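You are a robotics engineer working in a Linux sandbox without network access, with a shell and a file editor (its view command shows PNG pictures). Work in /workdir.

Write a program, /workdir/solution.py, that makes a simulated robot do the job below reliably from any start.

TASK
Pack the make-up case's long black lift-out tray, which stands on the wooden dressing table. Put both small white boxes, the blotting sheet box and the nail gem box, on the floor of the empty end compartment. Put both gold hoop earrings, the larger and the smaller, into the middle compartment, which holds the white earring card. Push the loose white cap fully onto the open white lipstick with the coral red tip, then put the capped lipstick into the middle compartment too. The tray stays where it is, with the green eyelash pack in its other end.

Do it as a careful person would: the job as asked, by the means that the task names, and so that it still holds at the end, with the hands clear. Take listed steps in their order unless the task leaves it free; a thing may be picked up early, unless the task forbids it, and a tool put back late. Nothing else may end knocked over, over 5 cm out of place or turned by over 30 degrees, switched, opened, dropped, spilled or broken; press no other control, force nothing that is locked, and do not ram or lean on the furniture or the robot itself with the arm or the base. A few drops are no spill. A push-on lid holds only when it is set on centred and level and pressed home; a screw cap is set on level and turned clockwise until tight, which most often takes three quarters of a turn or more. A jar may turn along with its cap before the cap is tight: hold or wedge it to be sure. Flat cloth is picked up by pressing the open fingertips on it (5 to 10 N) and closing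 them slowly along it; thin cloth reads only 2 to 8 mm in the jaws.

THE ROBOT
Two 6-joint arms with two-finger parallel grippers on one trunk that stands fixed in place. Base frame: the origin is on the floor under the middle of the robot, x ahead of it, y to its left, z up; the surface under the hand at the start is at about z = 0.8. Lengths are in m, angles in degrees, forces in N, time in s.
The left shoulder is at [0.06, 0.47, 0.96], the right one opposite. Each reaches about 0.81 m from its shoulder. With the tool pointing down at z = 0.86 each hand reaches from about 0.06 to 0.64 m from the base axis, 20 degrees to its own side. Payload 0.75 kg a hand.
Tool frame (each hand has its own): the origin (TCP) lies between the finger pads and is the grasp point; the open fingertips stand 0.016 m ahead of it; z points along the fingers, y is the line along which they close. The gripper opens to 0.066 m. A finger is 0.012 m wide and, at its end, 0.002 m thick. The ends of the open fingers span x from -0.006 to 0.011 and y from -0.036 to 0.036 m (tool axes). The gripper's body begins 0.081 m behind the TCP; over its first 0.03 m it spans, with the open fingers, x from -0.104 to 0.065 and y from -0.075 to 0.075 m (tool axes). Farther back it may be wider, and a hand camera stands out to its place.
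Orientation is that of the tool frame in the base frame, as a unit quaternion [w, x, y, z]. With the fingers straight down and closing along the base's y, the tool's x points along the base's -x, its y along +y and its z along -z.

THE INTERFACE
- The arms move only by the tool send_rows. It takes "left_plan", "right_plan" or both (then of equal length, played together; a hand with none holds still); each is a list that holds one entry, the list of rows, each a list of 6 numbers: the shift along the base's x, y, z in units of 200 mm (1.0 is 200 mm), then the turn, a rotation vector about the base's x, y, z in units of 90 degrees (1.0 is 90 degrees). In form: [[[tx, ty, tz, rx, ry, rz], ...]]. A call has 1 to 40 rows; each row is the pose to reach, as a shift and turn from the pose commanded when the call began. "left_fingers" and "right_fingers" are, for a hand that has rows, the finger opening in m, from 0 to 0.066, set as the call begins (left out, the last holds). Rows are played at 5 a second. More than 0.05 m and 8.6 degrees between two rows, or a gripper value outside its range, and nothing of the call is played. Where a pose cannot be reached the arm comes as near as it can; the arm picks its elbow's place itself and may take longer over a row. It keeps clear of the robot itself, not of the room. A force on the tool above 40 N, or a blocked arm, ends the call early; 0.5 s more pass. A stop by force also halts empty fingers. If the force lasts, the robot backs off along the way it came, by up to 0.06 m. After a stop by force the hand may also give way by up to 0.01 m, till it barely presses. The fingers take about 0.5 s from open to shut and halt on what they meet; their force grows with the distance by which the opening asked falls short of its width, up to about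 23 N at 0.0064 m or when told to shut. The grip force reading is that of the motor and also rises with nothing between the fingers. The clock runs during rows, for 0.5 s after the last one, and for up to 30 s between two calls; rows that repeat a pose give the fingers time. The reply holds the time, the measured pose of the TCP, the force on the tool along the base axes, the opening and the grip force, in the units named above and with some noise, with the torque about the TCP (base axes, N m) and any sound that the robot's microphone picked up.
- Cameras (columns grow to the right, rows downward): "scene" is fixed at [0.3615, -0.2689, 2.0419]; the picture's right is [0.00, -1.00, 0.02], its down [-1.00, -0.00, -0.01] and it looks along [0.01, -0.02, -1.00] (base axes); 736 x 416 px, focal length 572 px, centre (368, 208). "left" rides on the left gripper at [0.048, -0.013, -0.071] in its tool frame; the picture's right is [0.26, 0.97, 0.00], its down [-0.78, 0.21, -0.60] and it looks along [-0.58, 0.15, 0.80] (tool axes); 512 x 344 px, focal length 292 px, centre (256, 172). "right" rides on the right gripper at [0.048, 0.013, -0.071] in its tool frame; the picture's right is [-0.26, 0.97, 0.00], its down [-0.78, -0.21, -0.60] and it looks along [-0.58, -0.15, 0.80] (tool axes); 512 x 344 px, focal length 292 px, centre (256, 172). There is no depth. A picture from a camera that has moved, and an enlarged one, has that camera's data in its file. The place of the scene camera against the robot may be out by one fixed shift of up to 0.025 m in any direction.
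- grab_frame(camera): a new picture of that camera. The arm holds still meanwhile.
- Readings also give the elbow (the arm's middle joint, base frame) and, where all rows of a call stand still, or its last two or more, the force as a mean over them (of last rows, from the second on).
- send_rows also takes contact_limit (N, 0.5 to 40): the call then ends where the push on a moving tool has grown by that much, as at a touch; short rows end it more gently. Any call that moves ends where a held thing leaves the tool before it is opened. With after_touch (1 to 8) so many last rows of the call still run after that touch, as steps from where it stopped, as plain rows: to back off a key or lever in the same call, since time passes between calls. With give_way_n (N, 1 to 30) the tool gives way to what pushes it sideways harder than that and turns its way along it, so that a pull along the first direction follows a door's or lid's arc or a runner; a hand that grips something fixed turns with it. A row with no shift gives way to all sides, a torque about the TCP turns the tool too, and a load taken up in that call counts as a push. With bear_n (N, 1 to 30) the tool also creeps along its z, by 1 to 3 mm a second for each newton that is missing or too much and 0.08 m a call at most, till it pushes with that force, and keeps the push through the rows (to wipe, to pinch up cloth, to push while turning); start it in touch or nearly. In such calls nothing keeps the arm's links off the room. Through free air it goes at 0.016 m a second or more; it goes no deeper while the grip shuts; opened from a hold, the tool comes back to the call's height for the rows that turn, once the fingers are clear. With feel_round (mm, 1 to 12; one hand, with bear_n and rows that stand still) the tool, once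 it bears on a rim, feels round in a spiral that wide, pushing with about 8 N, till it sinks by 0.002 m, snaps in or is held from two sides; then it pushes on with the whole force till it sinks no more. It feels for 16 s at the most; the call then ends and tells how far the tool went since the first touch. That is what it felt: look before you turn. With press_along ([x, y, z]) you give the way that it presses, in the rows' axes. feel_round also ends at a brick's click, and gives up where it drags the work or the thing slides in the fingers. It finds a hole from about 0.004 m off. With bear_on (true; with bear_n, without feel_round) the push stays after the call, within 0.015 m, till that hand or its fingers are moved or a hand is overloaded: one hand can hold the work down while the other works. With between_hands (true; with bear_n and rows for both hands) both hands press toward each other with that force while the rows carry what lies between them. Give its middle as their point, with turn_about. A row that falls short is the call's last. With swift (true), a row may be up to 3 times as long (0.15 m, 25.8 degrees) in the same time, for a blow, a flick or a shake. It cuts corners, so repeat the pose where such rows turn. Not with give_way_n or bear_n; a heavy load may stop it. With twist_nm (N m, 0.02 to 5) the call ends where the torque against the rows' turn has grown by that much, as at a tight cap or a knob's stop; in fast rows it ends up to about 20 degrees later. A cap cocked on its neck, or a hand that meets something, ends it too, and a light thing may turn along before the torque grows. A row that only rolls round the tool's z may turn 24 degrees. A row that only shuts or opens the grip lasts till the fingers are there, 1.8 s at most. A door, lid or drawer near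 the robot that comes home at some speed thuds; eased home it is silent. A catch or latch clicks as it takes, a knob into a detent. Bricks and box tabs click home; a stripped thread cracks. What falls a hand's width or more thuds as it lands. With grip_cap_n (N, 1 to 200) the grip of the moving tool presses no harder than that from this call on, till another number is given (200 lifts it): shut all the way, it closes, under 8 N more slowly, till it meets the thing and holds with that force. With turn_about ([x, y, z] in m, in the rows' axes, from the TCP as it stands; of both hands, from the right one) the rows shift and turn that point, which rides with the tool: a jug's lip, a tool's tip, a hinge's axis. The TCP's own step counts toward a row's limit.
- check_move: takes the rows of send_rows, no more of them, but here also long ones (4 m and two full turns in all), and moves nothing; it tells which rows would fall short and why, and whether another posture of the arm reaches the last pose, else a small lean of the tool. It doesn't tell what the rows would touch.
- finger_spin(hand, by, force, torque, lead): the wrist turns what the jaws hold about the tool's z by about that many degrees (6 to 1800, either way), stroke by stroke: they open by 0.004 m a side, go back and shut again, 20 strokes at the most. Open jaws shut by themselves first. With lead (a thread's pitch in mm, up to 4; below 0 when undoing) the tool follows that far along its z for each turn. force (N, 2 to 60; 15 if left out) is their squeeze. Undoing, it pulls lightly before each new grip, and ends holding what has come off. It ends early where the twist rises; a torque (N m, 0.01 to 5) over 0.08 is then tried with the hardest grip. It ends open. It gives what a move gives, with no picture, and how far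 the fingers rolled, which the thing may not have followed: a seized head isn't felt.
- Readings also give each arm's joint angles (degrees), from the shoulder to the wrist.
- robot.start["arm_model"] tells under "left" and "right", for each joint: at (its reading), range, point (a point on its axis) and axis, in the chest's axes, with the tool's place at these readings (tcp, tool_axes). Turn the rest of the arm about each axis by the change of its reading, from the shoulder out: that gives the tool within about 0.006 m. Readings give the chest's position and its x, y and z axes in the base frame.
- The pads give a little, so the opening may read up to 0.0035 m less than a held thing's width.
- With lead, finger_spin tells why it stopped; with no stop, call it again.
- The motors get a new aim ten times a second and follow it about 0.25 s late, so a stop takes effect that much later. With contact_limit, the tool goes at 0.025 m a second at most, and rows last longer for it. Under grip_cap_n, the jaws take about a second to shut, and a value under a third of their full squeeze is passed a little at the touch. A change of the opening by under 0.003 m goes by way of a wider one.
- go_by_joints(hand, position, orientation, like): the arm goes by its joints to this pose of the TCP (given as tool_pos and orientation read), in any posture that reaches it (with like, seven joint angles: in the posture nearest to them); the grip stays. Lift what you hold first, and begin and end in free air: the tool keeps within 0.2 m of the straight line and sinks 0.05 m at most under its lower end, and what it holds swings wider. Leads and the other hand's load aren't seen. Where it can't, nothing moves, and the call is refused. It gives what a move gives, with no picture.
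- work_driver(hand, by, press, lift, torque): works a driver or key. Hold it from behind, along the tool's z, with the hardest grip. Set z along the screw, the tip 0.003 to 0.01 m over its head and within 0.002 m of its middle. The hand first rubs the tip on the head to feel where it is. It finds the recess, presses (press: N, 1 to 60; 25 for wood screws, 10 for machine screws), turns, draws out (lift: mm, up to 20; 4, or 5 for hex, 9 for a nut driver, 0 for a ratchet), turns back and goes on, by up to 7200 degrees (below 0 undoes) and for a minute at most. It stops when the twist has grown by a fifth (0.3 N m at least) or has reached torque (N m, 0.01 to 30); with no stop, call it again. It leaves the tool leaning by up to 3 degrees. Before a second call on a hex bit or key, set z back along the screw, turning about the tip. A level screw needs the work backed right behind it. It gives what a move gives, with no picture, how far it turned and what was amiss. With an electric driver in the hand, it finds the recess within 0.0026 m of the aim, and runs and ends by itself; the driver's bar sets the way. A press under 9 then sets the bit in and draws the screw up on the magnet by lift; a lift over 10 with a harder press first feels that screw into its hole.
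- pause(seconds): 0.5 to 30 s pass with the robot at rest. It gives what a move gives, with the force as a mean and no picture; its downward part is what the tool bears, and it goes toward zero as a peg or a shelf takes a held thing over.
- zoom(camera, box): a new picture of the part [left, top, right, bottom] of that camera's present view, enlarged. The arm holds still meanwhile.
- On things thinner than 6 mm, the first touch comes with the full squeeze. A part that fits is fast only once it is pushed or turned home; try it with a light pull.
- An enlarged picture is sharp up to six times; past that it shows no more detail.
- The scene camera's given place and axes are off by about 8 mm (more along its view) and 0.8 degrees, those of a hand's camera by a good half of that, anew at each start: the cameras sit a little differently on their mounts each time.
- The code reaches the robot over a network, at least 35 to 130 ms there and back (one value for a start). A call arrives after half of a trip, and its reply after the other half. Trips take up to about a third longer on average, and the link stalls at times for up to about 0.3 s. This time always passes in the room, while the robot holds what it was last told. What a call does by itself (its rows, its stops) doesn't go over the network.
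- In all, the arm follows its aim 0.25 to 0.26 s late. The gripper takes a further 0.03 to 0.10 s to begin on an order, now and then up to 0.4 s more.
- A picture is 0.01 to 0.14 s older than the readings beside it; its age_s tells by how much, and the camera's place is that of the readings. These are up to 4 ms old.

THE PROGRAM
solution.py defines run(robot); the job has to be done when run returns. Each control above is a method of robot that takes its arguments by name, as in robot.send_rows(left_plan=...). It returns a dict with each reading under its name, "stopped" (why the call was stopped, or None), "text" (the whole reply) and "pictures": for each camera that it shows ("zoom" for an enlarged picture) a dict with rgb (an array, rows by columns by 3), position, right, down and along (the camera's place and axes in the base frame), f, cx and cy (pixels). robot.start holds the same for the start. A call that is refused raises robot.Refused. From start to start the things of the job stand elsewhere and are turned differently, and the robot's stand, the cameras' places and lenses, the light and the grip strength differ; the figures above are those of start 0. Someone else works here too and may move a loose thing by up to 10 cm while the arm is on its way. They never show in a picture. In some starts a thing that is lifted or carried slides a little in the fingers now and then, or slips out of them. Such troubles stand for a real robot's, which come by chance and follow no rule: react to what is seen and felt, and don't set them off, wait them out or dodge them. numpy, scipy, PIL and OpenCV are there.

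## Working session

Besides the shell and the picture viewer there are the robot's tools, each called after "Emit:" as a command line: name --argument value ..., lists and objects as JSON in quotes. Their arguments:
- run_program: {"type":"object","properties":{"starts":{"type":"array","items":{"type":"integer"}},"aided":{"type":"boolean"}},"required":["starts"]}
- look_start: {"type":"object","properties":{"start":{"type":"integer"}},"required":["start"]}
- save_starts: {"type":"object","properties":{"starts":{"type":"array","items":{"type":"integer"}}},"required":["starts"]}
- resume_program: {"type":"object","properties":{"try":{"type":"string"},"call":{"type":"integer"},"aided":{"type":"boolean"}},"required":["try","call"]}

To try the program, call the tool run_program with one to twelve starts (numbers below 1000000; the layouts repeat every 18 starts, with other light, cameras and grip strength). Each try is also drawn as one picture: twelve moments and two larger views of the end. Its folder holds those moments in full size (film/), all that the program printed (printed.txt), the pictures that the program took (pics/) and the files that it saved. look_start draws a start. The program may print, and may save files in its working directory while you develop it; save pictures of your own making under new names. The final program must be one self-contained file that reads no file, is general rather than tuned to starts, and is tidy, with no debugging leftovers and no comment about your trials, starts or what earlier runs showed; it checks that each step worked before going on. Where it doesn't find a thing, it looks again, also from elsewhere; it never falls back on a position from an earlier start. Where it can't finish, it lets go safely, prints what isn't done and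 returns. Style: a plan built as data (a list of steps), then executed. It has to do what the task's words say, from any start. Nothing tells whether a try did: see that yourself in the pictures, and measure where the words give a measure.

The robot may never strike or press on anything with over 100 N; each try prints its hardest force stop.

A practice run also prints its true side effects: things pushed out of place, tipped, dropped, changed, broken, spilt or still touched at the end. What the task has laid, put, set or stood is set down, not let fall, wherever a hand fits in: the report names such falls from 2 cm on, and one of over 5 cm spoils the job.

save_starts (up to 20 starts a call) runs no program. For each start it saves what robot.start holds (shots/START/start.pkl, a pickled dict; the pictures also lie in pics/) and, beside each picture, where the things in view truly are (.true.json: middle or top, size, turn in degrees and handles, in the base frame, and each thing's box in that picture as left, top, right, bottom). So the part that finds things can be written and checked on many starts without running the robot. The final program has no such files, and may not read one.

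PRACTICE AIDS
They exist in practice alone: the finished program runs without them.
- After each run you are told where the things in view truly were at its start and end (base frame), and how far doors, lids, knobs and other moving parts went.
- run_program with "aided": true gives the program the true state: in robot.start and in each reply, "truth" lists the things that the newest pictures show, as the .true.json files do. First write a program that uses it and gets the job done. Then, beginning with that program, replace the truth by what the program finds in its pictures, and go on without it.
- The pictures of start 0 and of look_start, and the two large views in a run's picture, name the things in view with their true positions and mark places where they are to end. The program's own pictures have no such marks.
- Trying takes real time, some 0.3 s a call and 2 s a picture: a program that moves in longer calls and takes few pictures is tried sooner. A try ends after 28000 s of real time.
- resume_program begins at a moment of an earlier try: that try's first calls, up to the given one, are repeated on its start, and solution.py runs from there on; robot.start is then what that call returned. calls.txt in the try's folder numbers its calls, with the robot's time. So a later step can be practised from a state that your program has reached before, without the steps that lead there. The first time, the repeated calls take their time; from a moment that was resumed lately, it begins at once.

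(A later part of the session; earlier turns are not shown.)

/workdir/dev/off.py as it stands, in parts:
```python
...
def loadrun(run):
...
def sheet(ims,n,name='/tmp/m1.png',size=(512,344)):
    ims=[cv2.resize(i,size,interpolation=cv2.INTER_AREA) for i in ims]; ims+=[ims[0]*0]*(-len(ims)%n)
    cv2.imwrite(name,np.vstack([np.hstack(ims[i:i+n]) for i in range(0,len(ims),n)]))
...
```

```bash
cd /workdir; cat dev/p2_arm.py
```

```text
# ----------------------------------------------------------------------------- calibration

class Calibration:
    """A Kalman filter for the tray's place and for how arms and cameras differ from their data.

    An arm has an offset and a sag for each joint, a height, and a shift and turn of its camera.
    """

    ARM = np.r_[np.full(6, 1.8 * DEG), np.full(6, 0.7 * DEG), 0.002,
                np.full(3, 0.005), np.full(3, 0.5 * DEG)]
    SCENE = np.r_[0.015, 0.015, 0.02, np.full(3, 0.8 * DEG)]
    TRAY = np.array([0.03, 0.03, 3 * DEG])
    PARTS = {"left": slice(0, 19), "right": slice(19, 38), "scene": slice(38, 44),
             "tray": slice(44, 47)}

    def __init__(self):
        self.covariance = np.diag(np.r_[self.ARM, self.ARM, self.SCENE, self.TRAY] ** 2)
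        self.state = np.zeros(len(self.covariance))

    def part(self, name):
        return self.state[self.PARTS[name]]

    def tray(self):
        """The tray's foot. Its x axis points to the end with the eyelash pack."""
        x, y, yaw = self.part("tray")
        return shift(x, y, TABLE) @ turn(2, yaw)

    def restart_tray(self, pose):
        part = self.PARTS["tray"]
        self.state[part] = pose[0, 3], pose[1, 3], yaw_of(pose)
        self.covariance[part], self.covariance[:, part] = 0, 0
        self.covariance[part, part] = np.diag(self.TRAY**2)

    def loosen_tray(self, length):
        part = self.PARTS["tray"]
        self.covariance[part, part] += np.diag((length * np.array([1, 1, 6])) ** 2)

    def slope(self, predict):
        """How the predicted pose moves, in its own axes, with each number of the state."""
        state, back, moved = self.state, inverse(predict()), []
        for step in np.eye(len(state)) * 1e-5:
            self.state = state + step
            moved.append(back @ predict())
        self.state = state
        return untwist(np.array(moved)).T / 1e-5

    def doubt(self, predict, noise):
        """The covariance of the predicted pose."""
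        slope = self.slope(predict)
        return slope @ self.covariance @ slope.T + noise

    def update(self, predict, noise, pose, covariance):
        """Take in a pose that was fitted with the prediction and its doubt as the prior."""
        before = self.state
        for _ in range(3):
            slope = self.slope(predict)
            doubt = slope @ self.covariance @ slope.T + noise
            gain = self.covariance @ slope.T @ inverse(doubt)
            surprise = untwist(inverse(predict()) @ pose) + slope @ (self.state - before)
            self.state = before + gain @ surprise
        keep = np.eye(len(before)) - gain @ slope
        self.covariance = keep @ self.covariance @ keep.T + gain @ (noise + covariance) @ gain.T


# ----------------------------------------------------------------------------- moving

class Arm:
    """One arm. Poses are true ones; postures are the joint angles as they are read.

    Friction lets each joint trail its aim by up to its play; its slack is the share of that
    by which it trails now. The aims allow for it, and the play is learnt as joints turn back.
    """

    PLAY = np.array([0.18, 0.1, 0.42, 0.25, 0.25, 0.18]) * DEG
    PLAY_BY_LOAD = np.array([0, 1.1, 0, 0, 0, 0]) * DEG
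    SAG_BY_LOAD = np.array([0, 1.4, 0, 0, 0, 0]) * DEG
    STILL = np.array([0.02, 0.04, 0.04, 0.06, 0.06, 0.15]) * DEG
    ROW_UNITS = np.array([0.2, 0.2, 0.2, 90 * DEG, 90 * DEG, 90 * DEG])
    ROW_SHIFT, ROW_TURN = 0.047, 8.2 * DEG

    def __init__(self, robot, side, calibration):
        self.robot, self.side, self.calibration = robot, side, calibration
        self.chain = Chain(robot.start["arm_model"][side], np.array(robot.start["chest position"]))
        self.friction, self.slack = np.ones(6), np.zeros(6)
        self.read(robot.start)
        self.given_mount = (inverse(self.chain.pose(self.q))
                            @ camera_pose(robot.start["pictures"][side]))
        self.calibrated = False
        self.held = None

    def read(self, reply):
        tool = shift(*reply[self.side + "_tool_pos"])
        tool[:3, :3] = Rotation.from_quat(np.roll(reply[self.side + "_orientation"], -1)).as_matrix()
        self.q = self.chain.joints(tool @ shift(*TIP))
        self.opening = reply[self.side + "_opening"]
        self.reply = reply

    def pose(self, q=None):
        q = self.q if q is None else q
        errors = self.calibration.part(self.side)
        bent = q + errors[:6] + errors[6:12] * self.chain.load(q)
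        return shift(z=errors[12]) @ self.chain.pose(bent)

    def posture(self, pose):
        errors = self.calibration.part(self.side)
        q = self.chain.joints(shift(z=-errors[12]) @ pose) - errors[:6]
        return q - errors[6:12] * self.chain.load(q)

    def mount(self):
        """The camera's pose in the hand."""
        return self.given_mount @ twist(self.calibration.part(self.side)[13:])

    def send(self, rows, **options):
        options[self.side + "_plan"] = [(np.array(rows) / self.ROW_UNITS).tolist()]
        self.read(self.robot.send_rows(**options))

    def set_fingers(self, opening):
        before = self.q
        self.send(np.zeros((1, 6)), **{self.side + "_fingers": float(opening)})
        self.slack = np.clip(self.slack - (self.q - before) / self.play(before), -1, 1)

    def play(self, q):
        return self.friction * (self.PLAY + self.PLAY_BY_LOAD * np.abs(self.chain.load(q)))

    def aim(self, q, slack):
        return q + slack * self.play(q) - self.SAG_BY_LOAD * self.chain.load(q)

    def stations(self, postures):
        """The postures without their slightest changes, each with the slack that it leaves."""
        stations = [(self.q, self.slack)]
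        for posture in postures:
            q, slack = stations[-1]
            moving = np.abs(posture - q) > self.STILL
            stations.append((np.where(moving, posture, q),
                             np.where(moving, np.sign(posture - q), slack)))
        return stations

    def paced(self, motions, pace):
        """Rows along the motions that begin and end gently."""
        motions = np.r_[np.zeros((1, 6)), motions]
        steps = np.diff(motions, axis=0)
        lengths = np.maximum(norm(steps[:, :3]) / self.ROW_SHIFT, norm(steps[:, 3:]) / self.ROW_TURN)
        way = np.r_[0, np.cumsum(lengths + 1e-9)]
        shares = np.r_[0.5, np.ones(max(0, int(np.ceil(way[-1] / pace - 1.25)))), 0.5, 0.25]
        marks = np.cumsum(shares) / shares.sum() * way[-1]
        return np.stack([np.interp(marks, way, column) for column in motions.T], -1)

    def learn_play(self, before, q, slack):
        pushed, short = q != before, (q - self.q) / self.play(q)
        if np.abs(q - before).max() < 5 * DEG:
            turned_back = pushed & (self.slack * slack < 0)
            self.friction = np.clip(self.friction * (1 + 0.15 * turned_back * short * slack), 0.7, 1.7)
            stuck = pushed & ((self.q - before) * slack < 0.3 * np.abs(q - before))
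            slack = np.where(pushed, np.where(stuck, 0.85, 1) * slack, np.clip(slack + short, -1, 1))
        self.slack = slack

    def follow(self, postures, pace=1.0, **options):
        """Move through the postures. Gives the reason if the robot stopped on the way."""
        while len(postures):
            before, stations = self.q, self.stations(postures)
            tools = self.chain.pose(np.array([self.aim(*s) for s in stations])) @ shift(*-TIP)
            motions = difference(tools[0], tools[1:])
            count = max(1, np.logical_and.accumulate(norm(motions[:, 3:]) < 150 * DEG).sum())
            while len(rows := self.paced(motions[:count], pace)) > 40:
                count, pace = (count * 3 // 4, pace) if count > 1 else (1, pace * 1.3)
            self.send(rows, **options)
            if self.reply["stopped"]:
                self.slack = np.zeros(6)
                return self.reply["stopped"]
            self.learn_play(before, *stations[count])
            postures = postures[count:]
        return None

    def line(self, start, end, spacing=0.02):
        """Postures that lead the fingertips straight from one posture to another."""
        ends = place_of(self.chain.pose(np.array([start, end])))
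        count = 1 + int(max(norm(ends[1] - ends[0]) / spacing, np.abs(end - start).max() / 0.15))
        poses = self.chain.pose(np.linspace(start, end, count + 1)[1:])
        poses[:, :3, 3] = np.linspace(*ends, count + 1)[1:]
        return self.chain.joints(poses)

    def slide(self, pose, pace=0.5, **options):
        """Go straight to a pose nearby. Gives the reason if the robot stopped on the way."""
        postures = self.line(self.q, self.posture(pose), 0.005)
        if np.abs(np.diff(np.r_[[self.q], postures], axis=0)).max() > 0.5:
            raise Trouble("the wrist would have to swing round")
        return self.follow(postures, pace, **options)

    def settle(self, pose, within=0.001, height_within=0.002, rounds=5):
        """Correct the hand's miss of a pose till it is small, with as few joints as will do."""
        for _ in range(rounds):
            miss = difference(self.pose(), pose)
            if abs(miss[2]) > height_within or norm(miss[:2]) > 0.003 or norm(miss[3:]) > 1.2 * DEG:
                reason = self.slide(pose)
            elif norm(miss[:2]) > within:
                wrist = np.eye(6)[3:5]
                slopes = place_of(self.chain.pose(self.q + 1e-4 * wrist) - self.chain.pose(self.q))
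                turns = np.linalg.lstsq(slopes[:, :2].T / 1e-4, miss[:2], rcond=0.2)[0]
                reason = self.follow([self.q + 0.9 * turns @ wrist])
            else:
                return
            if reason:
                raise Trouble(reason)

    def retreats(self, q):
        """Postures with the hand drawn up, back and aside from a posture."""
        pose, waist = self.chain.pose(q), shift(*self.chain.shoulder)
        reach = place_of(pose)[:2] - self.chain.shoulder[:2]
        back = -np.outer([0, 0.07, 0.15, 0.25], reach / norm(reach))
        rise = max(0.0, TABLE + 0.14 - pose[2, 3])
        swings = waist @ turn(2, np.array([0, -14, 14]) * DEG) @ inverse(waist)
        postures = self.chain.joints(products(swings, shift(*back.T, rise), pose))
        return [q] + list(postures[self.chain.allows(postures)])

    def route(self, goal, blocks, cargo):
        """The shortest of many ways to a posture that keeps clear of the blocks."""
        @functools.cache
        def leg(start, end):
            postures = self.line(np.array(start), np.array(end))
            smooth = np.abs(np.diff(np.r_[[start], postures], axis=0)).max() < 0.4
            free = room(self.chain, postures, self.opening, blocks, cargo).min()
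            return postures, free if smooth else -np.inf

        wanted = min(1, room(self.chain, np.array([self.q, goal]), self.opening, blocks, cargo).min())
        ways = [np.array([self.q, first, last, goal])
                for first in self.retreats(self.q) for last in self.retreats(goal)]
        best, most = None, min(0.3, wanted - 0.1)
        for way in sorted(ways, key=lambda way: norm(np.diff(way, axis=0)).sum()):
            legs = [leg(tuple(a), tuple(b)) for a, b in zip(way, way[1:]) if (a != b).any()]
            free = min(free for _, free in legs)
            if free > most:
                best, most = np.concatenate([postures for postures, _ in legs]), free
            if most > wanted - 0.05:
                break
        if best is None:
            raise Trouble("there is no free way for the arm")
        return best

    def travel(self, pose, blocks, cargo=None):
        if reason := self.follow(self.route(self.posture(pose), blocks, cargo)):
            raise Trouble(reason)


def camera_pose(data):
    """The pose that is given with a picture."""
    pose = shift(*data["position"])
    axes = np.stack([data["right"], data["down"], data["along"]], 1)
    pose[:3, :3] = Rotation.from_matrix(axes).as_matrix()
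    return pose
```

```bash
cd /workdir; cat dev/p3_see.py
```

```text
# ----------------------------------------------------------------------------- shapes

def rectangle(size, z, count=1):
    """Points round a rectangle, `count` on each side."""
    corners = np.array([[1, 1], [-1, 1], [-1, -1], [1, -1], [1, 1]]) * np.array(size[:2]) / 2
    points = np.concatenate([np.linspace(a, b, count, endpoint=False)
                             for a, b in zip(corners, corners[1:])])
    return np.c_[points, np.full(len(points), z)]


def circle(radius, z, count=32):
    angles = np.arange(count) * 2 * np.pi / count
    return np.c_[radius * np.cos(angles), radius * np.sin(angles), np.full(count, z)]


def lathe(*profile):
    """The vertices of a round body from its radii and heights."""
    return np.concatenate([circle(radius, z) for radius, z in profile])


def across_rectangle(size, z, gap, count):
    """Pairs of points just inside and just outside a rectangle."""
    middles = rectangle(size, z, 2 * count)[1::2]
    outward = np.where(np.isclose(np.abs(middles), np.r_[size[:2], np.inf] / 2), np.sign(middles), 0)
    return np.stack([middles - gap * outward, middles + gap * outward], 1)


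# A colour holds weights for the logarithms of red, green and blue. Their sum is at least one
# higher on the thing than beside it, whatever the light and the camera's cast.
DARK = np.array([0, -0.5, -2.0])
BRIGHT = np.array([0, 0, 6.0])
PALE = np.array([-4.0, 0, 6.0])
GOLD = np.array([2.0, 2.0, -4.0])
CORAL = np.array([4.0, -4.0, 0])
PINK = np.array([4.0, -8.0, 4.0])


@dataclass
class Shape:
    """How a thing looks. Its origin is the middle of its foot.

    In each row of the probes the first point has the colour and the others lack it. The solids
    are convex, each with its colour, and the later ones hide the earlier ones.
    """
    colour: np.ndarray
    probes: np.ndarray
    solids: list
    step: float
    yaws: np.ndarray = field(default_factory=lambda: np.zeros(1))


def case_probes():
    """Pairs of points on the case's pink panels and on the frame beside them."""
    pairs = []
    for axes, side in itertools.product(itertools.permutations(range(3)), (1, -1)):
        if axes[0] < axes[1] and (axes[2], side) != (2, -1):
            size = CASE[list(axes)]
            face = across_rectangle(size - 0.036, side * size[2] / 2, 0.008, 4)
            pairs.append(face[..., np.argsort(axes)] + [0, 0, CASE[2] / 2])
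    return np.concatenate(pairs)


def finger_body(opening, side, lengths):
    """A finger's four edges as the hand camera sees them, at these lengths from its end."""
    end = np.array([[-0.0047, 0.0016], [-0.0047, 0], [0.0053, 0], [0.0053, 0.0016]])
    growth = np.array([[-0.34, 0.42], [-0.34, 0.08], [0.2, 0.08], [0.2, 0.42]])
    return np.concatenate([np.c_[(end + d * growth + [0, opening / 2]) * [1, side], np.full(4, 0.0005 - d)]
                           for d in lengths])


def fingers_shape(opening):
    rings = np.array([finger_body(opening, side, [d]) for side in (1, -1) for d in (0.002, 0.008, 0.02)])
    outward = np.sign(rings - rings.mean(1, keepdims=True)) * [1, 0, 0]
    probes = [np.stack([rings - gap * outward, rings + gap * outward], -2)[:, [0, 2]]
              for gap in (0.001, 0.002, 0.004)]
    solids = [(finger_body(opening, side, [0, 0.03]), DARK) for side in (1, -1)]
    return Shape(DARK, np.reshape(probes, (-1, 2, 3)), solids, 0.002)


TRAY_SHAPE = Shape(
    DARK, np.concatenate([across_rectangle(TRAY_INNER, TRAY_HEIGHT, gap, 5)
                          for gap in (0.003, 0.007, 0.014)]),
    [(rectangle(TRAY_INNER, TRAY_HEIGHT, 12), DARK)], 0.01, np.arange(36) * 5 * DEG)
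CASE_SHAPE = Shape(PINK, case_probes(), [], 0.012, np.arange(-30, 31, 6) * DEG)
BOX_SHAPE = Shape(
    BRIGHT / 2, across_rectangle(BOX, BOX[2], 0.004, 4),
    [(np.r_[rectangle(BOX, 0), rectangle(BOX, BOX[2])], PALE), (rectangle(BOX, BOX[2]), BRIGHT)],
    0.004, np.arange(18) * 10 * DEG)
HOOP_SHAPE = Shape(
    GOLD, np.stack([circle(HOOP_RADIUS + gap, HOOP_WIRE / 2, 24) for gap in (0, -0.0045, 0.0045)], 1),
    [(circle(HOOP_RADIUS + side * HOOP_WIRE / 2, HOOP_WIRE / 2), side * GOLD) for side in (1, -1)],
    0.0018)
CAP_SHAPE = Shape(
    BRIGHT / 2, np.stack([circle(CAP_RADIUS + gap, CAP_HEIGHT, 16) for gap in (-0.003, 0.003)], 1),
    [(lathe((CAP_RADIUS, 0), (CAP_RADIUS, CAP_HEIGHT)), PALE), (circle(CAP_RADIUS, CAP_HEIGHT), BRIGHT)],
    0.002)
LIPSTICK_SHAPE = Shape(
    CORAL, np.stack([circle(radius, 0.056, 12) for radius in (0.0025, 0.011)], 1),
    [(lathe((SLEEVE_RADIUS, BASE_HEIGHT), (SLEEVE_RADIUS, SLEEVE_HEIGHT)), GOLD),
     (lathe((0.0055, SLEEVE_HEIGHT), (0.0055, 0.058), (0.002, LIPSTICK_HEIGHT)), CORAL)],
    0.002)


# ----------------------------------------------------------------------------- pictures

@dataclass
class Sighting:
    """A fitted pose, with the shares of the outline that were in view and that matched."""
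    pose: np.ndarray
    covariance: np.ndarray
    in_view: float
    matched: float

    @property
    def quality(self):
        return self.matched * min(1.0, self.in_view / 0.5)


class Picture:
    """A picture in which shapes are sought. `locate` gives its camera's pose as now known."""

    def __init__(self, data, locate):
        self.rgb = cv2.GaussianBlur(data["rgb"].astype(np.float32), (0, 0), 0.6)
        self.focal, self.centre = data["f"], np.array([data["cx"], data["cy"]]) - 0.5
        self.locate = locate
        self.hidden = np.zeros(self.rgb.shape[:2], np.uint8)
        self.blocks = []

    def pixels(self, points):
        """Where points in the camera's frame appear."""
        return self.centre + self.focal * points[..., :2] / np.maximum(points[..., 2:], 1e-3)

    def seen_from(self, poses):
        return inverse(self.locate()) @ poses

    def hide(self, pose, vertices):
        """Ignore what lies behind a convex body."""
        points = transform(self.seen_from(pose), vertices)
        hull = cv2.convexHull(self.pixels(points[points[:, 2] > 0.005]).round().astype(np.int32))
        cv2.fillConvexPoly(self.hidden, hull, 1)
        cv2.polylines(self.hidden, [hull], True, 1, int(self.focal / 45))

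    def sample(self, image, pixels):
        """The image's values at the pixels; not a number where nothing is seen."""
        image = image.astype(np.float32)
        image[self.hidden > 0] = np.nan
        where = np.clip(pixels, -9, 9999).astype(np.float32).reshape(len(pixels), -1, 2)
        values = cv2.remap(image, where, None, cv2.INTER_LINEAR, borderValue=(np.nan,) * 4)
        return values.reshape(pixels.shape[:-1] + image.shape[2:])

    def tint(self, colour):
        return np.log(self.rgb + 10) @ colour

    def contains(self, points, border=0):
        pixels = self.pixels(transform(inverse(self.locate()), points))
        return np.all((pixels > -border) & (pixels < np.array(self.rgb.shape[1::-1]) + border), -1)

    def scores(self, shape, poses):
        """For each pose, the share of the shape's probes that see what they should."""
        tint, probes, scores = self.tint(shape.colour), shape.probes.astype(np.float32), []
        for batch in np.array_split(self.seen_from(poses).astype(np.float32), 1 + len(poses) // 4000):
            pixels = self.pixels(transform(batch, probes.reshape(-1, 3)))
            values = self.sample(tint, pixels).reshape(len(batch), *probes.shape[:2])
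            contrast = np.nan_to_num(values[..., 0] - values[..., 1:].max(-1))
            scores.append(np.clip(contrast, -0.3, 1).mean(1))
        return np.concatenate(scores)

    def scan(self, shape, low, high, z=TABLE, count=4):
        """The likeliest upright poses of a shape between two corners, well apart."""
        x, y = grid(*(np.arange(a, b, shape.step) for a, b in zip(low, high)))
        middle = np.c_[x, y, np.full(len(x), z + shape.probes[..., 2].mean())]
        keep = self.contains(middle, 0 if shape.solids else 400)
        if not keep.any():
            return []
        places = shift(x[keep], y[keep], z)
        scores = np.array([self.scores(shape, places @ turn(2, yaw)) for yaw in shape.yaws])
        yaws, scores, poses = shape.yaws[scores.argmax(0)], scores.max(0), []
        while len(poses) < count and scores.max() > 0.15:
            best = scores.argmax()
            poses.append(places[best] @ turn(2, yaws[best]))
            scores[norm(place_of(places) - place_of(places[best])) < 6 * shape.step] = 0
        return poses

    def home_in(self, shape, pose, spread):
        """The pose that suits the probes best; the spread's columns are its likely errors."""
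        random, best = np.random.default_rng(0), np.zeros(spread.shape[1])
        for scale in (1.2, 0.5, 0.2, 0.08):
            tries = best + scale * random.standard_normal((1500, len(best)))
            tries[0] = best
            scores = self.scores(shape, pose @ twist(tries @ spread.T))
            best = tries[np.argmax(scores - 0.004 * norm(tries) ** 2)]
        return best

    def outline(self, shape, pose):
        """Points on the shape's outline, with their outward normals in the picture and colours."""
        parts, local = [], self.seen_from(pose)
        for vertices, colour in shape.solids:
            vertices = vertices[transform(local, vertices)[:, 2] > 0.02]
            if len(vertices) < 3:
                continue
            corners = self.pixels(transform(local, vertices)).astype(np.float32)
            order = cv2.convexHull(corners, returnPoints=False)[:, 0]
            corners, loop = corners[order], vertices[np.r_[order, order[0]]]
            normals = (np.roll(corners, -1, 0) - corners)[:, ::-1] * [1, -1]
            normals /= norm(normals)[:, None] + 1e-9
            for index, (points, *rest) in enumerate(parts):
                offsets = self.pixels(transform(local, points))[:, None] - corners
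                clear = (offsets * normals).sum(-1).max(-1) > 1.5
                parts[index] = [column[clear] for column in (points, *rest)]
            way = np.r_[0, np.cumsum(norm(np.diff(loop, axis=0)))]
            marks = np.arange(shape.step / 4, way[-1], shape.step / 2)
            points = np.stack([np.interp(marks, way, column) for column in loop.T], -1)
            parts.append([points, normals[np.searchsorted(way, marks) - 1],
                          np.tile(colour, (len(points), 1))])
        return [np.concatenate(column) for column in zip(*parts)] or [np.zeros((0, n)) for n in (3, 2, 3)]

    def edges(self, pixels, normals, colours, reach):
        """The best edge along each normal, whether it could be looked for, and whether it is there."""
        steps = np.arange(-int(2 * reach) - 5, int(2 * reach) + 6) / 2
        profiles = self.sample(self.rgb, pixels[:, None] + steps[:, None] * normals[:, None])
        in_view = ~np.isnan(profiles[:, np.abs(steps) <= 2]).any((1, 2))
        tints = (np.log(profiles + 10) * colours[:, None]).sum(-1)
        drops = np.nan_to_num(tints[:, 2:-8] - tints[:, 8:-2])
        best = (np.tanh(drops / 3) * (1 - 0.4 * (steps[5:-5] / reach) ** 2)).argmax(1)
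        rows, near = np.arange(len(best))[:, None], best[:, None] + np.arange(1, 9)
        steepness = np.nan_to_num(norm(np.diff(profiles, axis=1))[rows, near]) ** 3 + 1e-9
        offsets = ((steps[near] + 0.25) * steepness).sum(1) / steepness.sum(1)
        return pixels + offsets[:, None] * normals, in_view, in_view & (drops[rows[:, 0], best] > 0.6)

    def fit(self, shape, pose, spread, guess=None):
        """Fit the shape's outline to the picture's edges, with the pose and spread as the prior."""
        size, local = spread.shape[1], self.seen_from(pose)
        x = np.zeros(size) if guess is None else guess
        nudges = np.r_[np.zeros((1, size)), 1e-3 * np.eye(size)]
        step = shape.step * self.focal / norm(place_of(local))
        for reach in np.maximum(step * np.array([1.3, 0.7, 0.3]), [3, 2.5, 2]):
            now = pose @ twist(spread @ x)
            points, normals, colours = self.outline(shape, now)
            if not len(points):
                return Sighting(now, spread @ spread.T, 0.0, 0.0)
            pixels = self.pixels(transform(self.seen_from(now), points))
            edges, in_view, found = self.edges(pixels, normals, colours, reach)
            for block in self.blocks:
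                in_view &= ~block.cuts(place_of(self.locate()), transform(now, points))
            for _ in range(4):
                moved = self.pixels(transform(local @ twist((x + nudges) @ spread.T), points))
                misses = ((moved - edges) * normals).sum(-1)
                slopes = (misses[1:] - misses[0]) / 1e-3
                weights = (found & in_view) / (1 + (3 * misses[0] / reach) ** 2)
                stiffness = (slopes * weights) @ slopes.T + np.eye(size)
                x = x - np.linalg.solve(stiffness, (slopes * weights) @ misses[0] + x)
        matched = found & in_view & (np.abs(misses[0]) < max(1.0, 0.6 * reach))
        return Sighting(pose @ twist(spread @ x), spread @ inverse(stiffness) @ spread.T,
                        in_view.mean(), matched.sum() / max(1, in_view.sum()))

    def track(self, shape, pose, spread):
        """Find a shape that is known to be near a pose."""
        return self.fit(shape, pose, spread, self.home_in(shape, pose, spread))

    def find(self, shape, low, high, z=TABLE):
        """Sightings of an upright shape between two corners, the best first."""
        spread = np.diag([shape.step, shape.step, 0.0005, 0, 0, 0.1 * (len(shape.yaws) > 1)]) * 2
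        sightings = [self.fit(shape, pose, spread) for pose in self.scan(shape, low, high, z)]
        return sorted(sightings, key=lambda sighting: -sighting.quality)
```

```bash
cd /workdir; cat dev/off.py dev/gather.py dev/hook0.py; cat dev/t_cal2.py dev/t_fing.py
```

```text
"""offline helpers: load parts, replay logged pictures"""
import sys,pickle,time,glob; sys.path.insert(0,'/workdir/dev')
exec(''.join(open(f'/workdir/dev/{p}.py').read() for p in('p1_kin','p2_arm','p3_see')))
np.set_printoptions(precision=2,suppress=True,linewidth=190)
def tname(t): return t['name'] if t['name']!='hoop earring' else 'hoop%d'%round(t['size'][0]*1000)
def tpose(t,z=TABLE): return shift(t['centre'][0],t['centre'][1],z)@turn(2,t['yaw']*DEG)
def loadrun(run):
    L=pickle.load(open(f'/workdir/runs/{run}/log.pkl','rb')); T={}; P=[]; tag=''; last=L[0][2]
    for n,k,r,*_ in L:
        for t in r.get('truth',[]): T.setdefault(tname(t),t)
        if n=='tag': tag=k
        if 'left_opening' in r: last=r
        if n in('grab_frame','zoom'): P.append((tag,k['camera'],n=='zoom',list(r['pictures'].values())[0],last))
    class R: start=L[0][2]
    return R,T,P
def draw(pic,shape,pose,im=None,col=(0,255,0)):
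    if im is None:
        im=pic.rgb.clip(0,255).astype('u1')[...,::-1].copy(); im[pic.hidden>0,0]=120
    pts=pic.outline(shape,pose)[0] if shape.solids else shape.probes.mean(1)
    for u in pic.pixels(transform(pic.seen_from(pose),pts)):
        if abs(u).max()<5000: cv2.circle(im,(int(u[0]*16),int(u[1]*16)),8,col,-1,cv2.LINE_AA,4)
    return im
def sheet(ims,n,name='/tmp/m1.png',size=(512,344)):
    ims=[cv2.resize(i,size,interpolation=cv2.INTER_AREA) for i in ims]; ims+=[ims[0]*0]*(-len(ims)%n)
    cv2.imwrite(name,np.vstack([np.hstack(ims[i:i+n]) for i in range(0,len(ims),n)]))
def handpic(arm,data,opening=None):
    q=arm.chain.joints(camera_pose(data)@inverse(arm.given_mount))
    p=Picture(data,lambda: arm.pose(q)@arm.mount()); p.q=q
    if opening is not None:
        for sd in(1,-1): p.hide(arm.pose(q),finger_body(opening,sd,[0,.06]))
    return p
def scenepic(cal,data):
    g=camera_pose(data); return Picture(data,lambda: g@twist(cal.part('scene')))
NOISE=np.diag(np.r_[[.0004]*3,[.12*DEG]*3]**2)
def observe(cal,pic,shape,where,noise=NOISE):
    predict=lambda: pic.seen_from(where())
    s=pic.track(shape,where(),np.linalg.cholesky(cal.doubt(predict,noise)))
    if s.matched>.5: cal.update(predict,noise,pic.seen_from(s.pose),s.covariance)
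    return s


import pickle
class Proxy:
    def __init__(s,robot): s.r=robot; s.start=robot.start; s.Refused=robot.Refused; s.log=[('start',{},robot.start)]
    def __getattr__(s,n):
        def f(**k):
            r=getattr(s.r,n)(**k); s.log.append((n,k,r))
            if r['stopped']: print('STOP',r['stopped'])
            return r
        return f
def run(robot):
    robot=Proxy(robot); np.set_printoptions(precision=2,suppress=True,linewidth=170)
    try: gather(robot)
    finally: pickle.dump(robot.log,open('log.pkl','wb'))
def gather(robot):
    cal=Calibration(); arms={h:Arm(robot,h,cal) for h in('left','right')}
    B=[Block(shift(-.05,0,.7),np.array([.5,1.2,.27]),.02)]
    def tag(t): robot.log.append(('tag',t,{}))
    def park(a):
        p=a.pose(); 
        if p[0,3]>0.25 and len(B)==1: a.slide(shift(x=0.25-p[0,3])@p,1.0)
        sg=1 if a.side=='left' else -1
        a.travel(shift(.085,sg*.2,1.03)@turn(2,-sg*60*DEG)@DOWN,B)
    for a in arms.values(): park(a)
    tag('scene'); r=robot.grab_frame(camera='scene'); T={}
    def note(r):
        for t in r.get('truth',[]):
            n=t['name']; T[n if n!='hoop earring' else 'hoop%d'%round(t['size'][0]*1000)]=t
    note(robot.start); note(r)
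    for l in (0,322):
        for t in (0,182): robot.zoom(camera='scene',box=[l,t,l+414,t+234])
    def P(t,z=TABLE): return shift(t['centre'][0],t['centre'][1],z)@turn(2,t['yaw']*DEG)
    tray=P(T['lift-out tray']); c=T['lipstick cap']['centre']
    B+=[Block(shift(c[0]+.402,c[1]+.168,.965),CASE,.03),Block(shift(.6,0,.8),np.array([.7,2,.12]),.015)]
    for a in arms.values():
        seen=[]
        cand=products(tray@shift([-.12,0,.12],0,.05),YAWS,turn(0,np.array([-20,0,20])*DEG),DOWN@turn(1,np.array([-20,0,20])*DEG),shift(.02,0,[-.08,-.14]))
        cost=strain(a.chain,cand,OPEN,B); q=a.chain.joints(cand)
        if np.isfinite(cost).sum()<100 or cost.min()>0.7: print('skip',a.side); continue
        for i in range(20):
            nov=np.min([norm((q-s)*[1.5,1.5,1.5,1,1,.4]) for s in seen],0) if seen else 0
            k=np.argmin(0.25*cost-nov+0.15*np.abs(q-a.q).max(1)); seen.append(q[k])
            a.travel(cand[k],B); tag('cal'); note(robot.grab_frame(camera=a.side))
            print(round(norm(difference(a.pose(),cand[k])[:3])*1e3),end=' ')
        for n,z in (('blotting sheet box',.011),('nail gem box',.011),('hoop60',0),('hoop62',0),('lipstick cap',.027),('lipstick',.06)):
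            if n not in T or (T[n]['centre'][1]-tray[1,3]>0)!=(a.side=='left') and abs(tray[1,3])<.3: continue
            cand=products(P(T[n],TABLE+z),YAWS,DOWN@turn(1,np.arange(-30,31,10)*DEG),shift(.025,0,-.085))
            cost=strain(a.chain,cand,OPEN,B); k=np.argmin(cost+0.1*np.abs(a.chain.joints(cand)-a.q).max(1))
            if not np.isfinite(cost[k]): print('no look',n); continue
            a.travel(cand[k],B); e=[]
            for j in range(1):
                d=difference(a.pose(),cand[k])*1e3; e.append('%.1f/%.1f'%(norm(d[:2]),d[2])); a.settle(cand[k],0.0003,0.002,1)
            tag(n); r=robot.grab_frame(camera=a.side); note(r); p=r['pictures'][a.side]
            if n.startswith('lip') or n=='hoop62':
                v=transform(inverse(camera_pose(p)),np.array([T[n]['centre']]))[0]; u=v[:2]/v[2]*p['f']+[p['cx'],p['cy']]
                l=int(np.clip(u[0]-128,0,256)); t=int(np.clip(u[1]-86,0,172)); robot.zoom(camera=a.side,box=[l,t,l+256,t+172])
            if n=='lipstick':
                cand=products(P(T[n],TABLE+.03),YAWS,DOWN@turn(1,np.array([-25,25])*DEG),shift(.07,0,-.07))
                cost=strain(a.chain,cand,OPEN,B); cam=place_of(cand@a.given_mount)
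                k=np.argmin(0.1*cost+cam[:,2]*20); a.travel(cand[k],B); tag(n+' side'); r=robot.grab_frame(camera=a.side); p=r['pictures'][a.side]
                v=transform(inverse(camera_pose(p)),np.array([T[n]['centre']]))[0]; u=v[:2]/v[2]*p['f']+[p['cx'],p['cy']]
                l=int(np.clip(u[0]-96,0,320)); t=int(np.clip(u[1]-64,0,215)); robot.zoom(camera=a.side,box=[l,t,l+192,t+129])
        park(a)


import pickle
class Proxy:
    def __init__(s,robot): s.r=robot; s.start=robot.start; s.Refused=robot.Refused; s.log=[('start',{},robot.start)]
    def __getattr__(s,n):
        def f(**k):
            r=getattr(s.r,n)(**k); s.log.append((n,k,r))
            if r['stopped']: print('STOP',r['stopped'])
            return r
        return f
def run(robot):
    robot=Proxy(robot); np.set_printoptions(precision=2,suppress=True,linewidth=200)
    try: probe(robot)
    finally: pickle.dump(robot.log,open('log.pkl','wb'))
from off import *
# per-view relative poses with information, then batch fits of several error models
def views(run,h):
    R,T,P=loadrun(run); cal=Calibration(); a=Arm(R,h,cal); tt=tpose(T['lift-out tray']); cal.restart_tray(tt); cal.covariance[44:,44:]*=1e-3
    D=[p[3] for p in P if p[1]==h and p[0] in('cal','') and not p[2]]
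    if len(D)<6: return None
    pic=Picture(dict(D[0],rgb=np.max([d['rgb'] for d in D[:6]],0)),a.mount); s=observe(cal,pic,fingers_shape(OPEN),lambda:np.eye(4),NOISE/16); F=(pic.seen_from(s.pose),s.covariance)
    print(run,h,'fingers %.2f'%s.matched,cal.part(h)[13:]*1e3,end=' | '); V=[]
    for d in D:
        pic=handpic(a,d,OPEN); b=inverse(cal.tray())@a.pose(pic.q); s=observe(cal,pic,TRAY_SHAPE,cal.tray,NOISE*9); e=difference(b,inverse(cal.tray())@a.pose(pic.q)); print('%.0f'%(norm(e[:3])*1e3),end=' ')
        s=pic.fit(TRAY_SHAPE,cal.tray(),np.diag([.01]*3+[.03]*3))
        if s.matched>.7: V.append((pic.q,pic.seen_from(s.pose),s.covariance))
    print(); return a,tt,F,V,cal
if __name__=='__main__':
  out={}
  for run in sys.argv[1:]:
    for h in('left','right'):
        v=views(run,h)
        if v: a,tt,F,V,cal=v; out[run,h]=(a.chain,a.given_mount,tt,F,V,cal.part(h).copy())
  pickle.dump(out,open('/tmp/views.pkl','wb'))
from off import *
import os
def collect():
  S=[]
  for run in ('003_start0','003_start11','003_start14','006_start5','009_start7','009_start30'):
    R,T,P=loadrun(run)
    for h in ('left','right'):
        cal=Calibration(); a=Arm(R,h,cal); cal.restart_tray(tpose(T['lift-out tray'])); cal.covariance[44:,44:]*=1e-3
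        D=[p[3] for p in P if p[1]==h and p[0] in('cal','') and not p[2]]
        if len(D)<6: continue
        out=[]
        for d in D:
            pic=handpic(a,d,OPEN); pic.hidden=cv2.dilate((np.max([x['rgb'][...,0] for x in D],0)<75).astype('u1'),np.ones((5,5)))
            b=inverse(cal.tray())@a.pose(pic.q); s=observe(cal,pic,TRAY_SHAPE,cal.tray); e=difference(b,inverse(cal.tray())@a.pose(pic.q)); out.append('%.1f/%.1f'%(norm(e[:3])*1e3,norm(e[3:])/DEG))
        sl=slice(Calibration.PARTS[h].start+13,Calibration.PARTS[h].stop)
        print(run,h,*out[3:],'mount',cal.state[sl]*1e3,'sd',np.sqrt(np.diag(cal.covariance)[sl])*1e3)
        D2=[p[3] for p in P if p[1]==h and not p[2]]
        S.append(dict(h=h,given=a.given_mount,m=cal.state[sl].copy(),C=cal.covariance[sl,sl].copy(),d=dict(D[0],rgb=np.percentile([d['rgb'] for d in D2],85,axis=0).astype('u1'))))
  pickle.dump(S,open('/tmp/fing.pkl','wb'))
collect()
S=pickle.load(open('/tmp/fing.pkl','rb'))
def model(p,side,op=OPEN,L=.025):
    x0,x1,th,fm,fp,ta,re,z=p; v=[]
    for d in (0,L):
        for x in (x0*1e-3-fm*d,x1*1e-3+fp*d):
            for y in (th*1e-3+ta*d,re*d): v.append([x,side*(op/2+y),z*1e-3-d])
    return np.array(v)
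p0=np.array([-6,6,1.5,.25,.36,.42,.09,0]); p=p0.copy(); X=np.array([s['m'] for s in S]); sp=np.array([2,2,1,.3,.3,.3,.1,.5])
# hull edges by vertex index
for it,reach in enumerate((22,12,6,3,2,2)):
    obs=[]
    for s,x in zip(S,X):
        pic=Picture(s['d'],lambda: twist(x)@s['given']); s['pic']=pic; o=[]
        for side in(1,-1):
            V=model(p,side); px=pic.pixels(transform(pic.seen_from(np.eye(4)),V)).astype('f4'); h=cv2.convexHull(px,returnPoints=False)[:,0]
            for i,j in zip(h,np.roll(h,-1)):
                if i>=4 and j>=4: continue
                n=max(2,int(norm(px[j]-px[i])/4)); t=(np.arange(n)+.5)/n; nn=(px[j]-px[i])[::-1]*[1,-1]; nn/=norm(nn)
                e,iv,f=pic.edges(px[i]+t[:,None]*(px[j]-px[i]),np.tile(nn,(n,1)),np.tile(DARK,(n,1)),reach); o+=[(side,i,j,tt,*ee,*nn) for tt,ee in zip(t[f],e[f])]
        obs.append(np.array(o))
    def res(v,split=False):
        p=v[:8]; out=[]; pr=[(p-p0)/sp]
        for s,x,o in zip(S,v[8:].reshape(-1,6),obs):
            V=np.array([model(p,1),model(p,-1)]); k=(o[:,0]<0)*1; P=V[k,o[:,1].astype(int)]*(1-o[:,3:4])+V[k,o[:,2].astype(int)]*o[:,3:4]
            r=((s['pic'].pixels(transform(inverse(twist(x)@s['given']),P))-o[:,4:6])*o[:,6:8]).sum(1); c=max(reach/5,.5); out.append(r if split else np.sign(r)*c*np.sqrt(np.log1p((r/c)**2))); pr.append(np.linalg.solve(np.linalg.cholesky(s['C']),x-s['m']))
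        return out if split else np.concatenate(out+pr)
    r=least_squares(res,np.r_[p,X.ravel()],x_scale='jac',max_nfev=15); p=r.x[:8]; X=r.x[8:].reshape(-1,6)
    print(p,np.array([np.median(abs(e)) for e in res(r.x,True)]))
print(np.sqrt(np.diag(np.linalg.inv(r.jac.T@r.jac)))[:8]); print((X-np.array([s['m'] for s in S]))*1e3); print(X.std(0)*1e3,X.mean(0)*1e3)
ims=[]
for s,x in list(zip(S,X))[:4]:
    pic=Picture(s['d'],lambda: twist(x)@s['given']); ims.append(draw(pic,Shape(DARK,None,[(model(p,sd),DARK) for sd in(1,-1)],.003),np.eye(4)))
sheet(ims,2)
```

```bash
cd /workdir; cat dev/t_cal3.py; cat dev/fake.py; cat dev/t_plan0.py; cat dev/truth.py; cat shots/0/pics/000_scene.true.json | head -c 3000; ls shots/0 shots/0/pics
```

```text
from off import *
out=pickle.load(open('/tmp/views.pkl','rb'))
for key,(c,gm,tt,F,V,x0) in out.items():
    Q=np.array([v[0] for v in V]); LD=np.array([c.load(q) for q in Q]); SG=np.sign(np.diff(np.r_[Q[:1],Q],axis=0)); W=[np.linalg.cholesky(inverse(v[2]+NOISE/9)).T for v in V]; WF=np.linalg.cholesky(inverse(F[1]+NOISE/16)).T
    line=''
    for mode in('base','scale','sin','back','links','tilt'):
        def res(x,split=False):
            e=x[19:]; q=Q+x[:6]+x[6:12]*LD; base=shift(z=x[12]); tip=np.eye(4); import copy; cc=copy.copy(c)
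            if mode=='scale': q=q+e[:6]*(Q-Q.mean(0))
            if mode=='sin': q=q+e[:6]*np.sin(Q)+e[6:12]*np.cos(Q)
            if mode=='back': q=q+e[:6]*SG
            if mode=='links': cc.upper+=e[0]*.3; cc.fore+=e[1]*.3; tip=twist(np.r_[e[2:5]*.3,e[5:8]])
            if mode=='tilt': base=base@twist(np.r_[e[:3]*.5,e[3:6]])
            m=gm@twist(x[13:19]); cam=base@cc.pose(q)@tip@m
            r=[w@untwist(inverse(inverse(k)@tt)@v[1]) for k,v,w in zip(cam,V,W)]
            if split: return r
            return np.r_[np.concatenate(r),WF@untwist(m@F[0]),x[:19]/Calibration.ARM,e/.02]
        r=least_squares(res,np.r_[x0,np.zeros(12)],x_scale='jac',max_nfev=8); line+=' %s %.0f'%(mode,2*r.cost)
        if mode=='base': xb=r.x; rb=norm(np.array(res(r.x,True)))
    print(key,len(V),line); print('    ',xb[:12]/DEG,xb[12:19]*1e3)
"""crude kinematic stand-in robot for smoke tests (no pictures of its own)"""
import pickle,json,numpy as np
from scipy.spatial.transform import Rotation as R
class Fake:
    class Refused(Exception): pass
    def __init__(s,n):
        s.start=pickle.load(open(f'/workdir/shots/{n}/start.pkl','rb')); s.start['truth']=sum([json.load(open(f'/workdir/shots/{n}/pics/000_{c}.true.json'))['things'] for c in('scene','left','right')],[]); s.r=dict(s.start); s.t=0
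    def send_rows(s,**k):
        for h in('left','right'):
            if h+'_plan' in k:
                rows=np.array(k[h+'_plan'][0]); d=np.diff(np.r_[np.zeros((1,6)),rows],axis=0); assert len(rows)<=40 and np.linalg.norm(d[:,:3],axis=1).max()<.25 and np.linalg.norm(d[:,3:],axis=1).max()<8.6/90
                s.r=dict(s.r); s.r[h+'_tool_pos']=list(np.array(s.r[h+'_tool_pos'])+rows[-1,:3]*.2); s.t+=len(rows)*.2+.6; s.r['time']=s.t
                s.r[h+'_orientation']=list(np.roll((R.from_rotvec(rows[-1,3:]*np.pi/2)*R.from_quat(np.roll(s.r[h+'_orientation'],-1))).as_quat(),1))
        return s.r
    def grab_frame(s,camera): return dict(stopped=None,pictures=s.start['pictures'])
    def zoom(s,camera,box): return dict(stopped=None,pictures={'zoom':s.start['pictures'][camera]})
import sys,time; sys.path.insert(0,'dev')
from p1_kin import *
from truth import *
np.set_printoptions(precision=2,suppress=True,linewidth=170)
def P(t,z=TABLE): return shift(t['centre'][0],t['centre'][1],z)@turn(2,t['yaw']*DEG)
for s in range(18):
    T=layout(s); st=start(s); ch={h:Chain(st['arm_model'][h],np.array([0,0,.96])) for h in('left','right')}
    if s==0:
        q=ch['right'].joints(shift(*st['right_tool_pos'])@DOWN@shift(*TIP)); print(q/DEG,st['right_joint angles'],ch['right'].pose(q)[:3,3],ch['right'].load(q))
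    tray=P(T['lift-out tray'])
    B=[Block(P(T['case'])@shift(z=.165),CASE,.03),Block(shift(-.05,0,.7),np.array([.5,1.2,.27]),.02)]
    for sg in(1,-1):
        B+=[Block(tray@shift(0,sg*.06925,.026),np.array([.356,.0045,.052]),.008),Block(tray@shift(sg*.17575,0,.026),np.array([.0045,.143,.052]),.008),Block(tray@shift(sg*.0595,0,.025),np.array([.004,.134,.05]),.008)]
    lip=Block(P(T['lipstick'])@shift(z=.0335),np.array([.02,.02,.067]),.02); cap=Block(P(T['lipstick cap'])@shift(z=.0235),np.array([.02,.02,.047]),.02)
    def best(picks,grips,goals,op,blocks,op2,lift=.06):
        out=[]
        for h,c in ch.items():
            a=strain(c,(picks[None]@grips[:,None]).reshape(-1,4,4),op,blocks,lift).reshape(len(grips),-1).min(1)
            b=strain(c,(goals[None]@grips[:,None]).reshape(-1,4,4),op2,blocks,lift).reshape(len(grips),-1).min(1)
            i=np.argmin(a+b); out.append((a[i]+b[i],h[0],a[i],b[i],np.arcsin(grips[i,0,2])/DEG,a.min()))
        o=min(out); return '%s %.1f+%.1f l%.0f'%o[1:5]
    line=[]; t0=time.time()
    yaws=turn(2,np.arange(24)*15*DEG)
    for n in ('blotting sheet box','nail gem box'):
        lean,=grid(np.arange(-35,36,5)*DEG)
        line.append(best(P(T[n])@turn(2,[0,np.pi]),shift(z=.011)@DOWN@turn(1,lean),(tray@shift(-.119,np.array([.019,-.019]),.003)@turn(2,[[0],[np.pi]])).reshape(-1,4,4),.062,B,.052))
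    for n in ('hoop60','hoop62'):
        side,lean=grid([1,-1],np.arange(-35,36,5)*DEG)
        gx,gy,gz,ya=grid([-.016,0,.016],[-.028,0,.028],[.004,.012],np.arange(24)*15*DEG)
        line.append(best(P(T[n])@yaws,shift(0,side*.029,.006*abs(np.sin(lean)))@DOWN@turn(1,lean),tray@shift(gx,gy,gz)@turn(2,ya),.02,B+[lip,cap],.01))
    lean,=grid(np.arange(-35,36,5)*DEG)
    line.append(best(P(T['lipstick cap'])@yaws,shift(z=.028)@DOWN@turn(1,lean),P(T['lipstick'],.827)@yaws,.04,B,.025))
    gx,gy,ya=grid([-.03,0,.03],[-.035],np.arange(24)*15*DEG)
    line.append(best(P(T['lipstick'])@yaws,shift(z=.05)@DOWN@turn(1,lean),tray@shift(gx,gy,.003)@turn(2,ya),.04,B,.03))
    print(s,' | '.join(line),'%.1fs'%(time.time()-t0))
import json,pickle,numpy as np
def layout(s):
    T={}
    for c in ('scene','left','right'):
        for x in json.load(open(f'/workdir/shots/{s}/pics/000_{c}.true.json'))['things']:
            n=x['name']
            if n=='hoop earring': n='hoop%d'%round(x['size'][0]*1000)
            T[n]=x
    if 'lipstick cap' not in T: 
        l=T['make-up case left latch']['centre']; T['lipstick cap']={'centre':[l[0]-.262,l[1]-.166,.823],'yaw':0}
    c=T['lipstick cap']['centre']; T['case']={'centre':[c[0]+.402,c[1]+.168,.965],'yaw':0}
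    return T
def start(s): return pickle.load(open(f'/workdir/shots/{s}/start.pkl','rb'))
{"time_s": 0.0, "things": [{"name": "blotting sheet box", "centre": [0.338, -0.121, 0.811], "size": [0.074, 0.05, 0.022], "yaw": -26.0, "tilt": 0, "foot_top_z": [0.8, 0.822], "box": [271, 195, 308, 236]}, {"name": "lift-out tray card compartment", "top": [0.346, -0.497, 0.803], "size": [0.108, 0.134], "yaw": 96.0}, {"name": "nail gem box", "centre": [0.465, -0.012, 0.811], "size": [0.074, 0.05, 0.022], "yaw": -116.0, "tilt": 0, "foot_top_z": [0.8, 0.822], "box": [218, 138, 260, 174]}, {"name": "hoop earring", "centre": [0.447, -0.719, 0.802], "size": [0.062, 0.062, 0.003], "yaw": 176.0, "tilt": 0, "foot_top_z": [0.8, 0.803], "box": [552, 152, 580, 181]}, {"name": "lift-out tray jewellery compartment", "top": [0.334, -0.379, 0.803], "size": [0.108, 0.134], "yaw": 96.0}, {"name": "hoop earring", "centre": [0.614, -0.264, 0.802], "size": [0.06, 0.06, 0.003], "yaw": 33.0, "tilt": 0, "foot_top_z": [0.8, 0.803], "box": [343, 75, 371, 102]}, {"name": "lipstick", "centre": [0.395, -0.719, 0.833], "size": [0.02, 0.02, 0.067], "yaw": -56.0, "tilt": 0, "foot_top_z": [0.8, 0.867], "box": [560, 184, 578, 196]}, {"name": "lift-out tray", "centre": [0.334, -0.379, 0.826], "size": [0.356, 0.143, 0.052], "yaw": 96.0, "tilt": 0, "foot_top_z": [0.8, 0.852], "box": [323, 175, 500, 261]}, {"name": "earring card", "centre": [0.306, -0.382, 0.803], "size": [0.056, 0.066, 0.001], "yaw": 110.0, "tilt": 0, "foot_top_z": [0.803, 0.804], "box": [394, 212, 428, 249]}, {"name": "false eyelash pack", "centre": [0.322, -0.261, 0.812], "size": [0.068, 0.115, 0.018], "yaw": 98.0, "tilt": 0, "foot_top_z": [0.803, 0.821], "box": [336, 195, 374, 252]}, {"name": "straightener switch", "centre": [0.562, 0.345, 0.82], "handles":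 [[0.562, 0.345, 0.821]], "moves": "slides", "axis": [0.0, -1.0, 0.0], "now": 0.0, "shut_open": [0.0, 0.01], "box": [65, 106, 72, 112]}, {"name": "lipstick cap", "centre": [0.32, -0.65, 0.823], "size": [0.021, 0.021, 0.047], "yaw": -90.0, "tilt": 0, "foot_top_z": [0.8, 0.847], "box": [529, 220, 546, 230]}, {"name": "hair straightener plug", "centre": [0.65, 0.688, 0.95], "size": [0.036, 0.04, 0.043], "yaw": 0.0, "tilt": 90, "foot_top_z": [0.93, 0.97]}, {"name": "hair straightener cord", "centre": [0.629, 0.556, 0.809], "corners": [[0.711, 0.434, 0.803], [0.706, 0.665, 0.812], [0.539, 0.662, 0.803], [0.585, 0.399, 0.82]], "top_z": 0.92, "box": [0, 34, 40, 125]}, {"name": "hair straightener", "centre": [0.578, 0.261, 0.822], "size": [0.272, 0.047, 0.036], "yaw": -90.0, "tilt": 0, "foot_top_z": [0.804, 0.84], "box": [40, 88, 175, 113]}, {"name": "straightener arm", "centre": [0.585, 0.244, 0.848], "handles": [[0.585, 0.262, 0.854]], "moves": "turns", "axis": [1.0, 0.0, 0.0], "pivot": [0.585, 0.382, 0.83], "now": -0.0, "shut_open": [0.0, 7.0], "box": [54, 87, 166, 104]}]}shots/0:
pics
start.pkl

shots/0/pics:
000_left.json
000_left.png
000_left.true.json
000_right.json
000_right.png
000_right.true.json
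000_scene.json
000_scene.png
000_scene.true.json
```

View /workdir/start0/pics/000_scene.png

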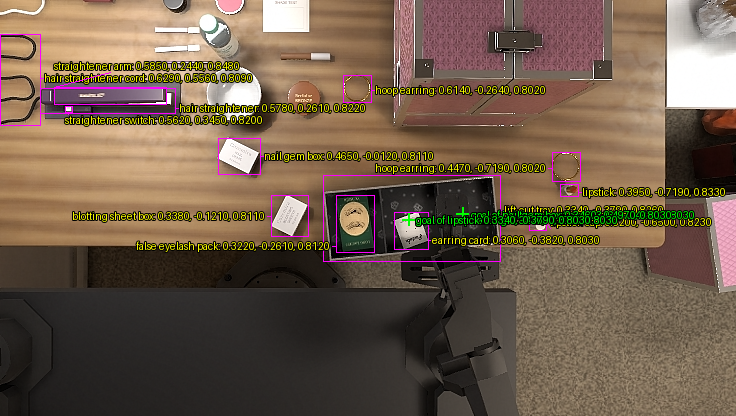

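```bash
cd /workdir/dev; cat > /tmp/v.py <<'E'
from off import *
for run in ('010_start30','010_start35','009_start7','009_start30','006_start5'):
    R,T,P=loadrun(run)
    print(run,[(p[0],p[1][0],int(p[2])) for p in P if p[0]!='cal'],sum(p[0]=='cal' for p in P))
R,T,P=loadrun('010_start30')
sheet([p[3]['rgb'][...,::-1] for p in P if p[0] not in('cal','scene')][:12],3)
E
PYTHONPATH=. python /tmp/v.py
```

```text
Traceback (most recent call last):
  File "/tmp/v.py", line 1, in <module>
    from off import *
  File "/workdir/dev/off.py", line 3, in <module>
    exec(''.join(open(f'/workdir/dev/{p}.py').read() for p in('p1_kin','p2_arm','p3_see')))
    ~~~~^^^^^^^^^^^^^^^^^^^^^^^^^^^^^^^^^^^^^^^^^^^^^^^^^^^^^^^^^^^^^^^^^^^^^^^^^^^^^^^^^^^
  File "<string>", line 14, in <module>
ModuleNotFoundError: No module named 'cv2'
```

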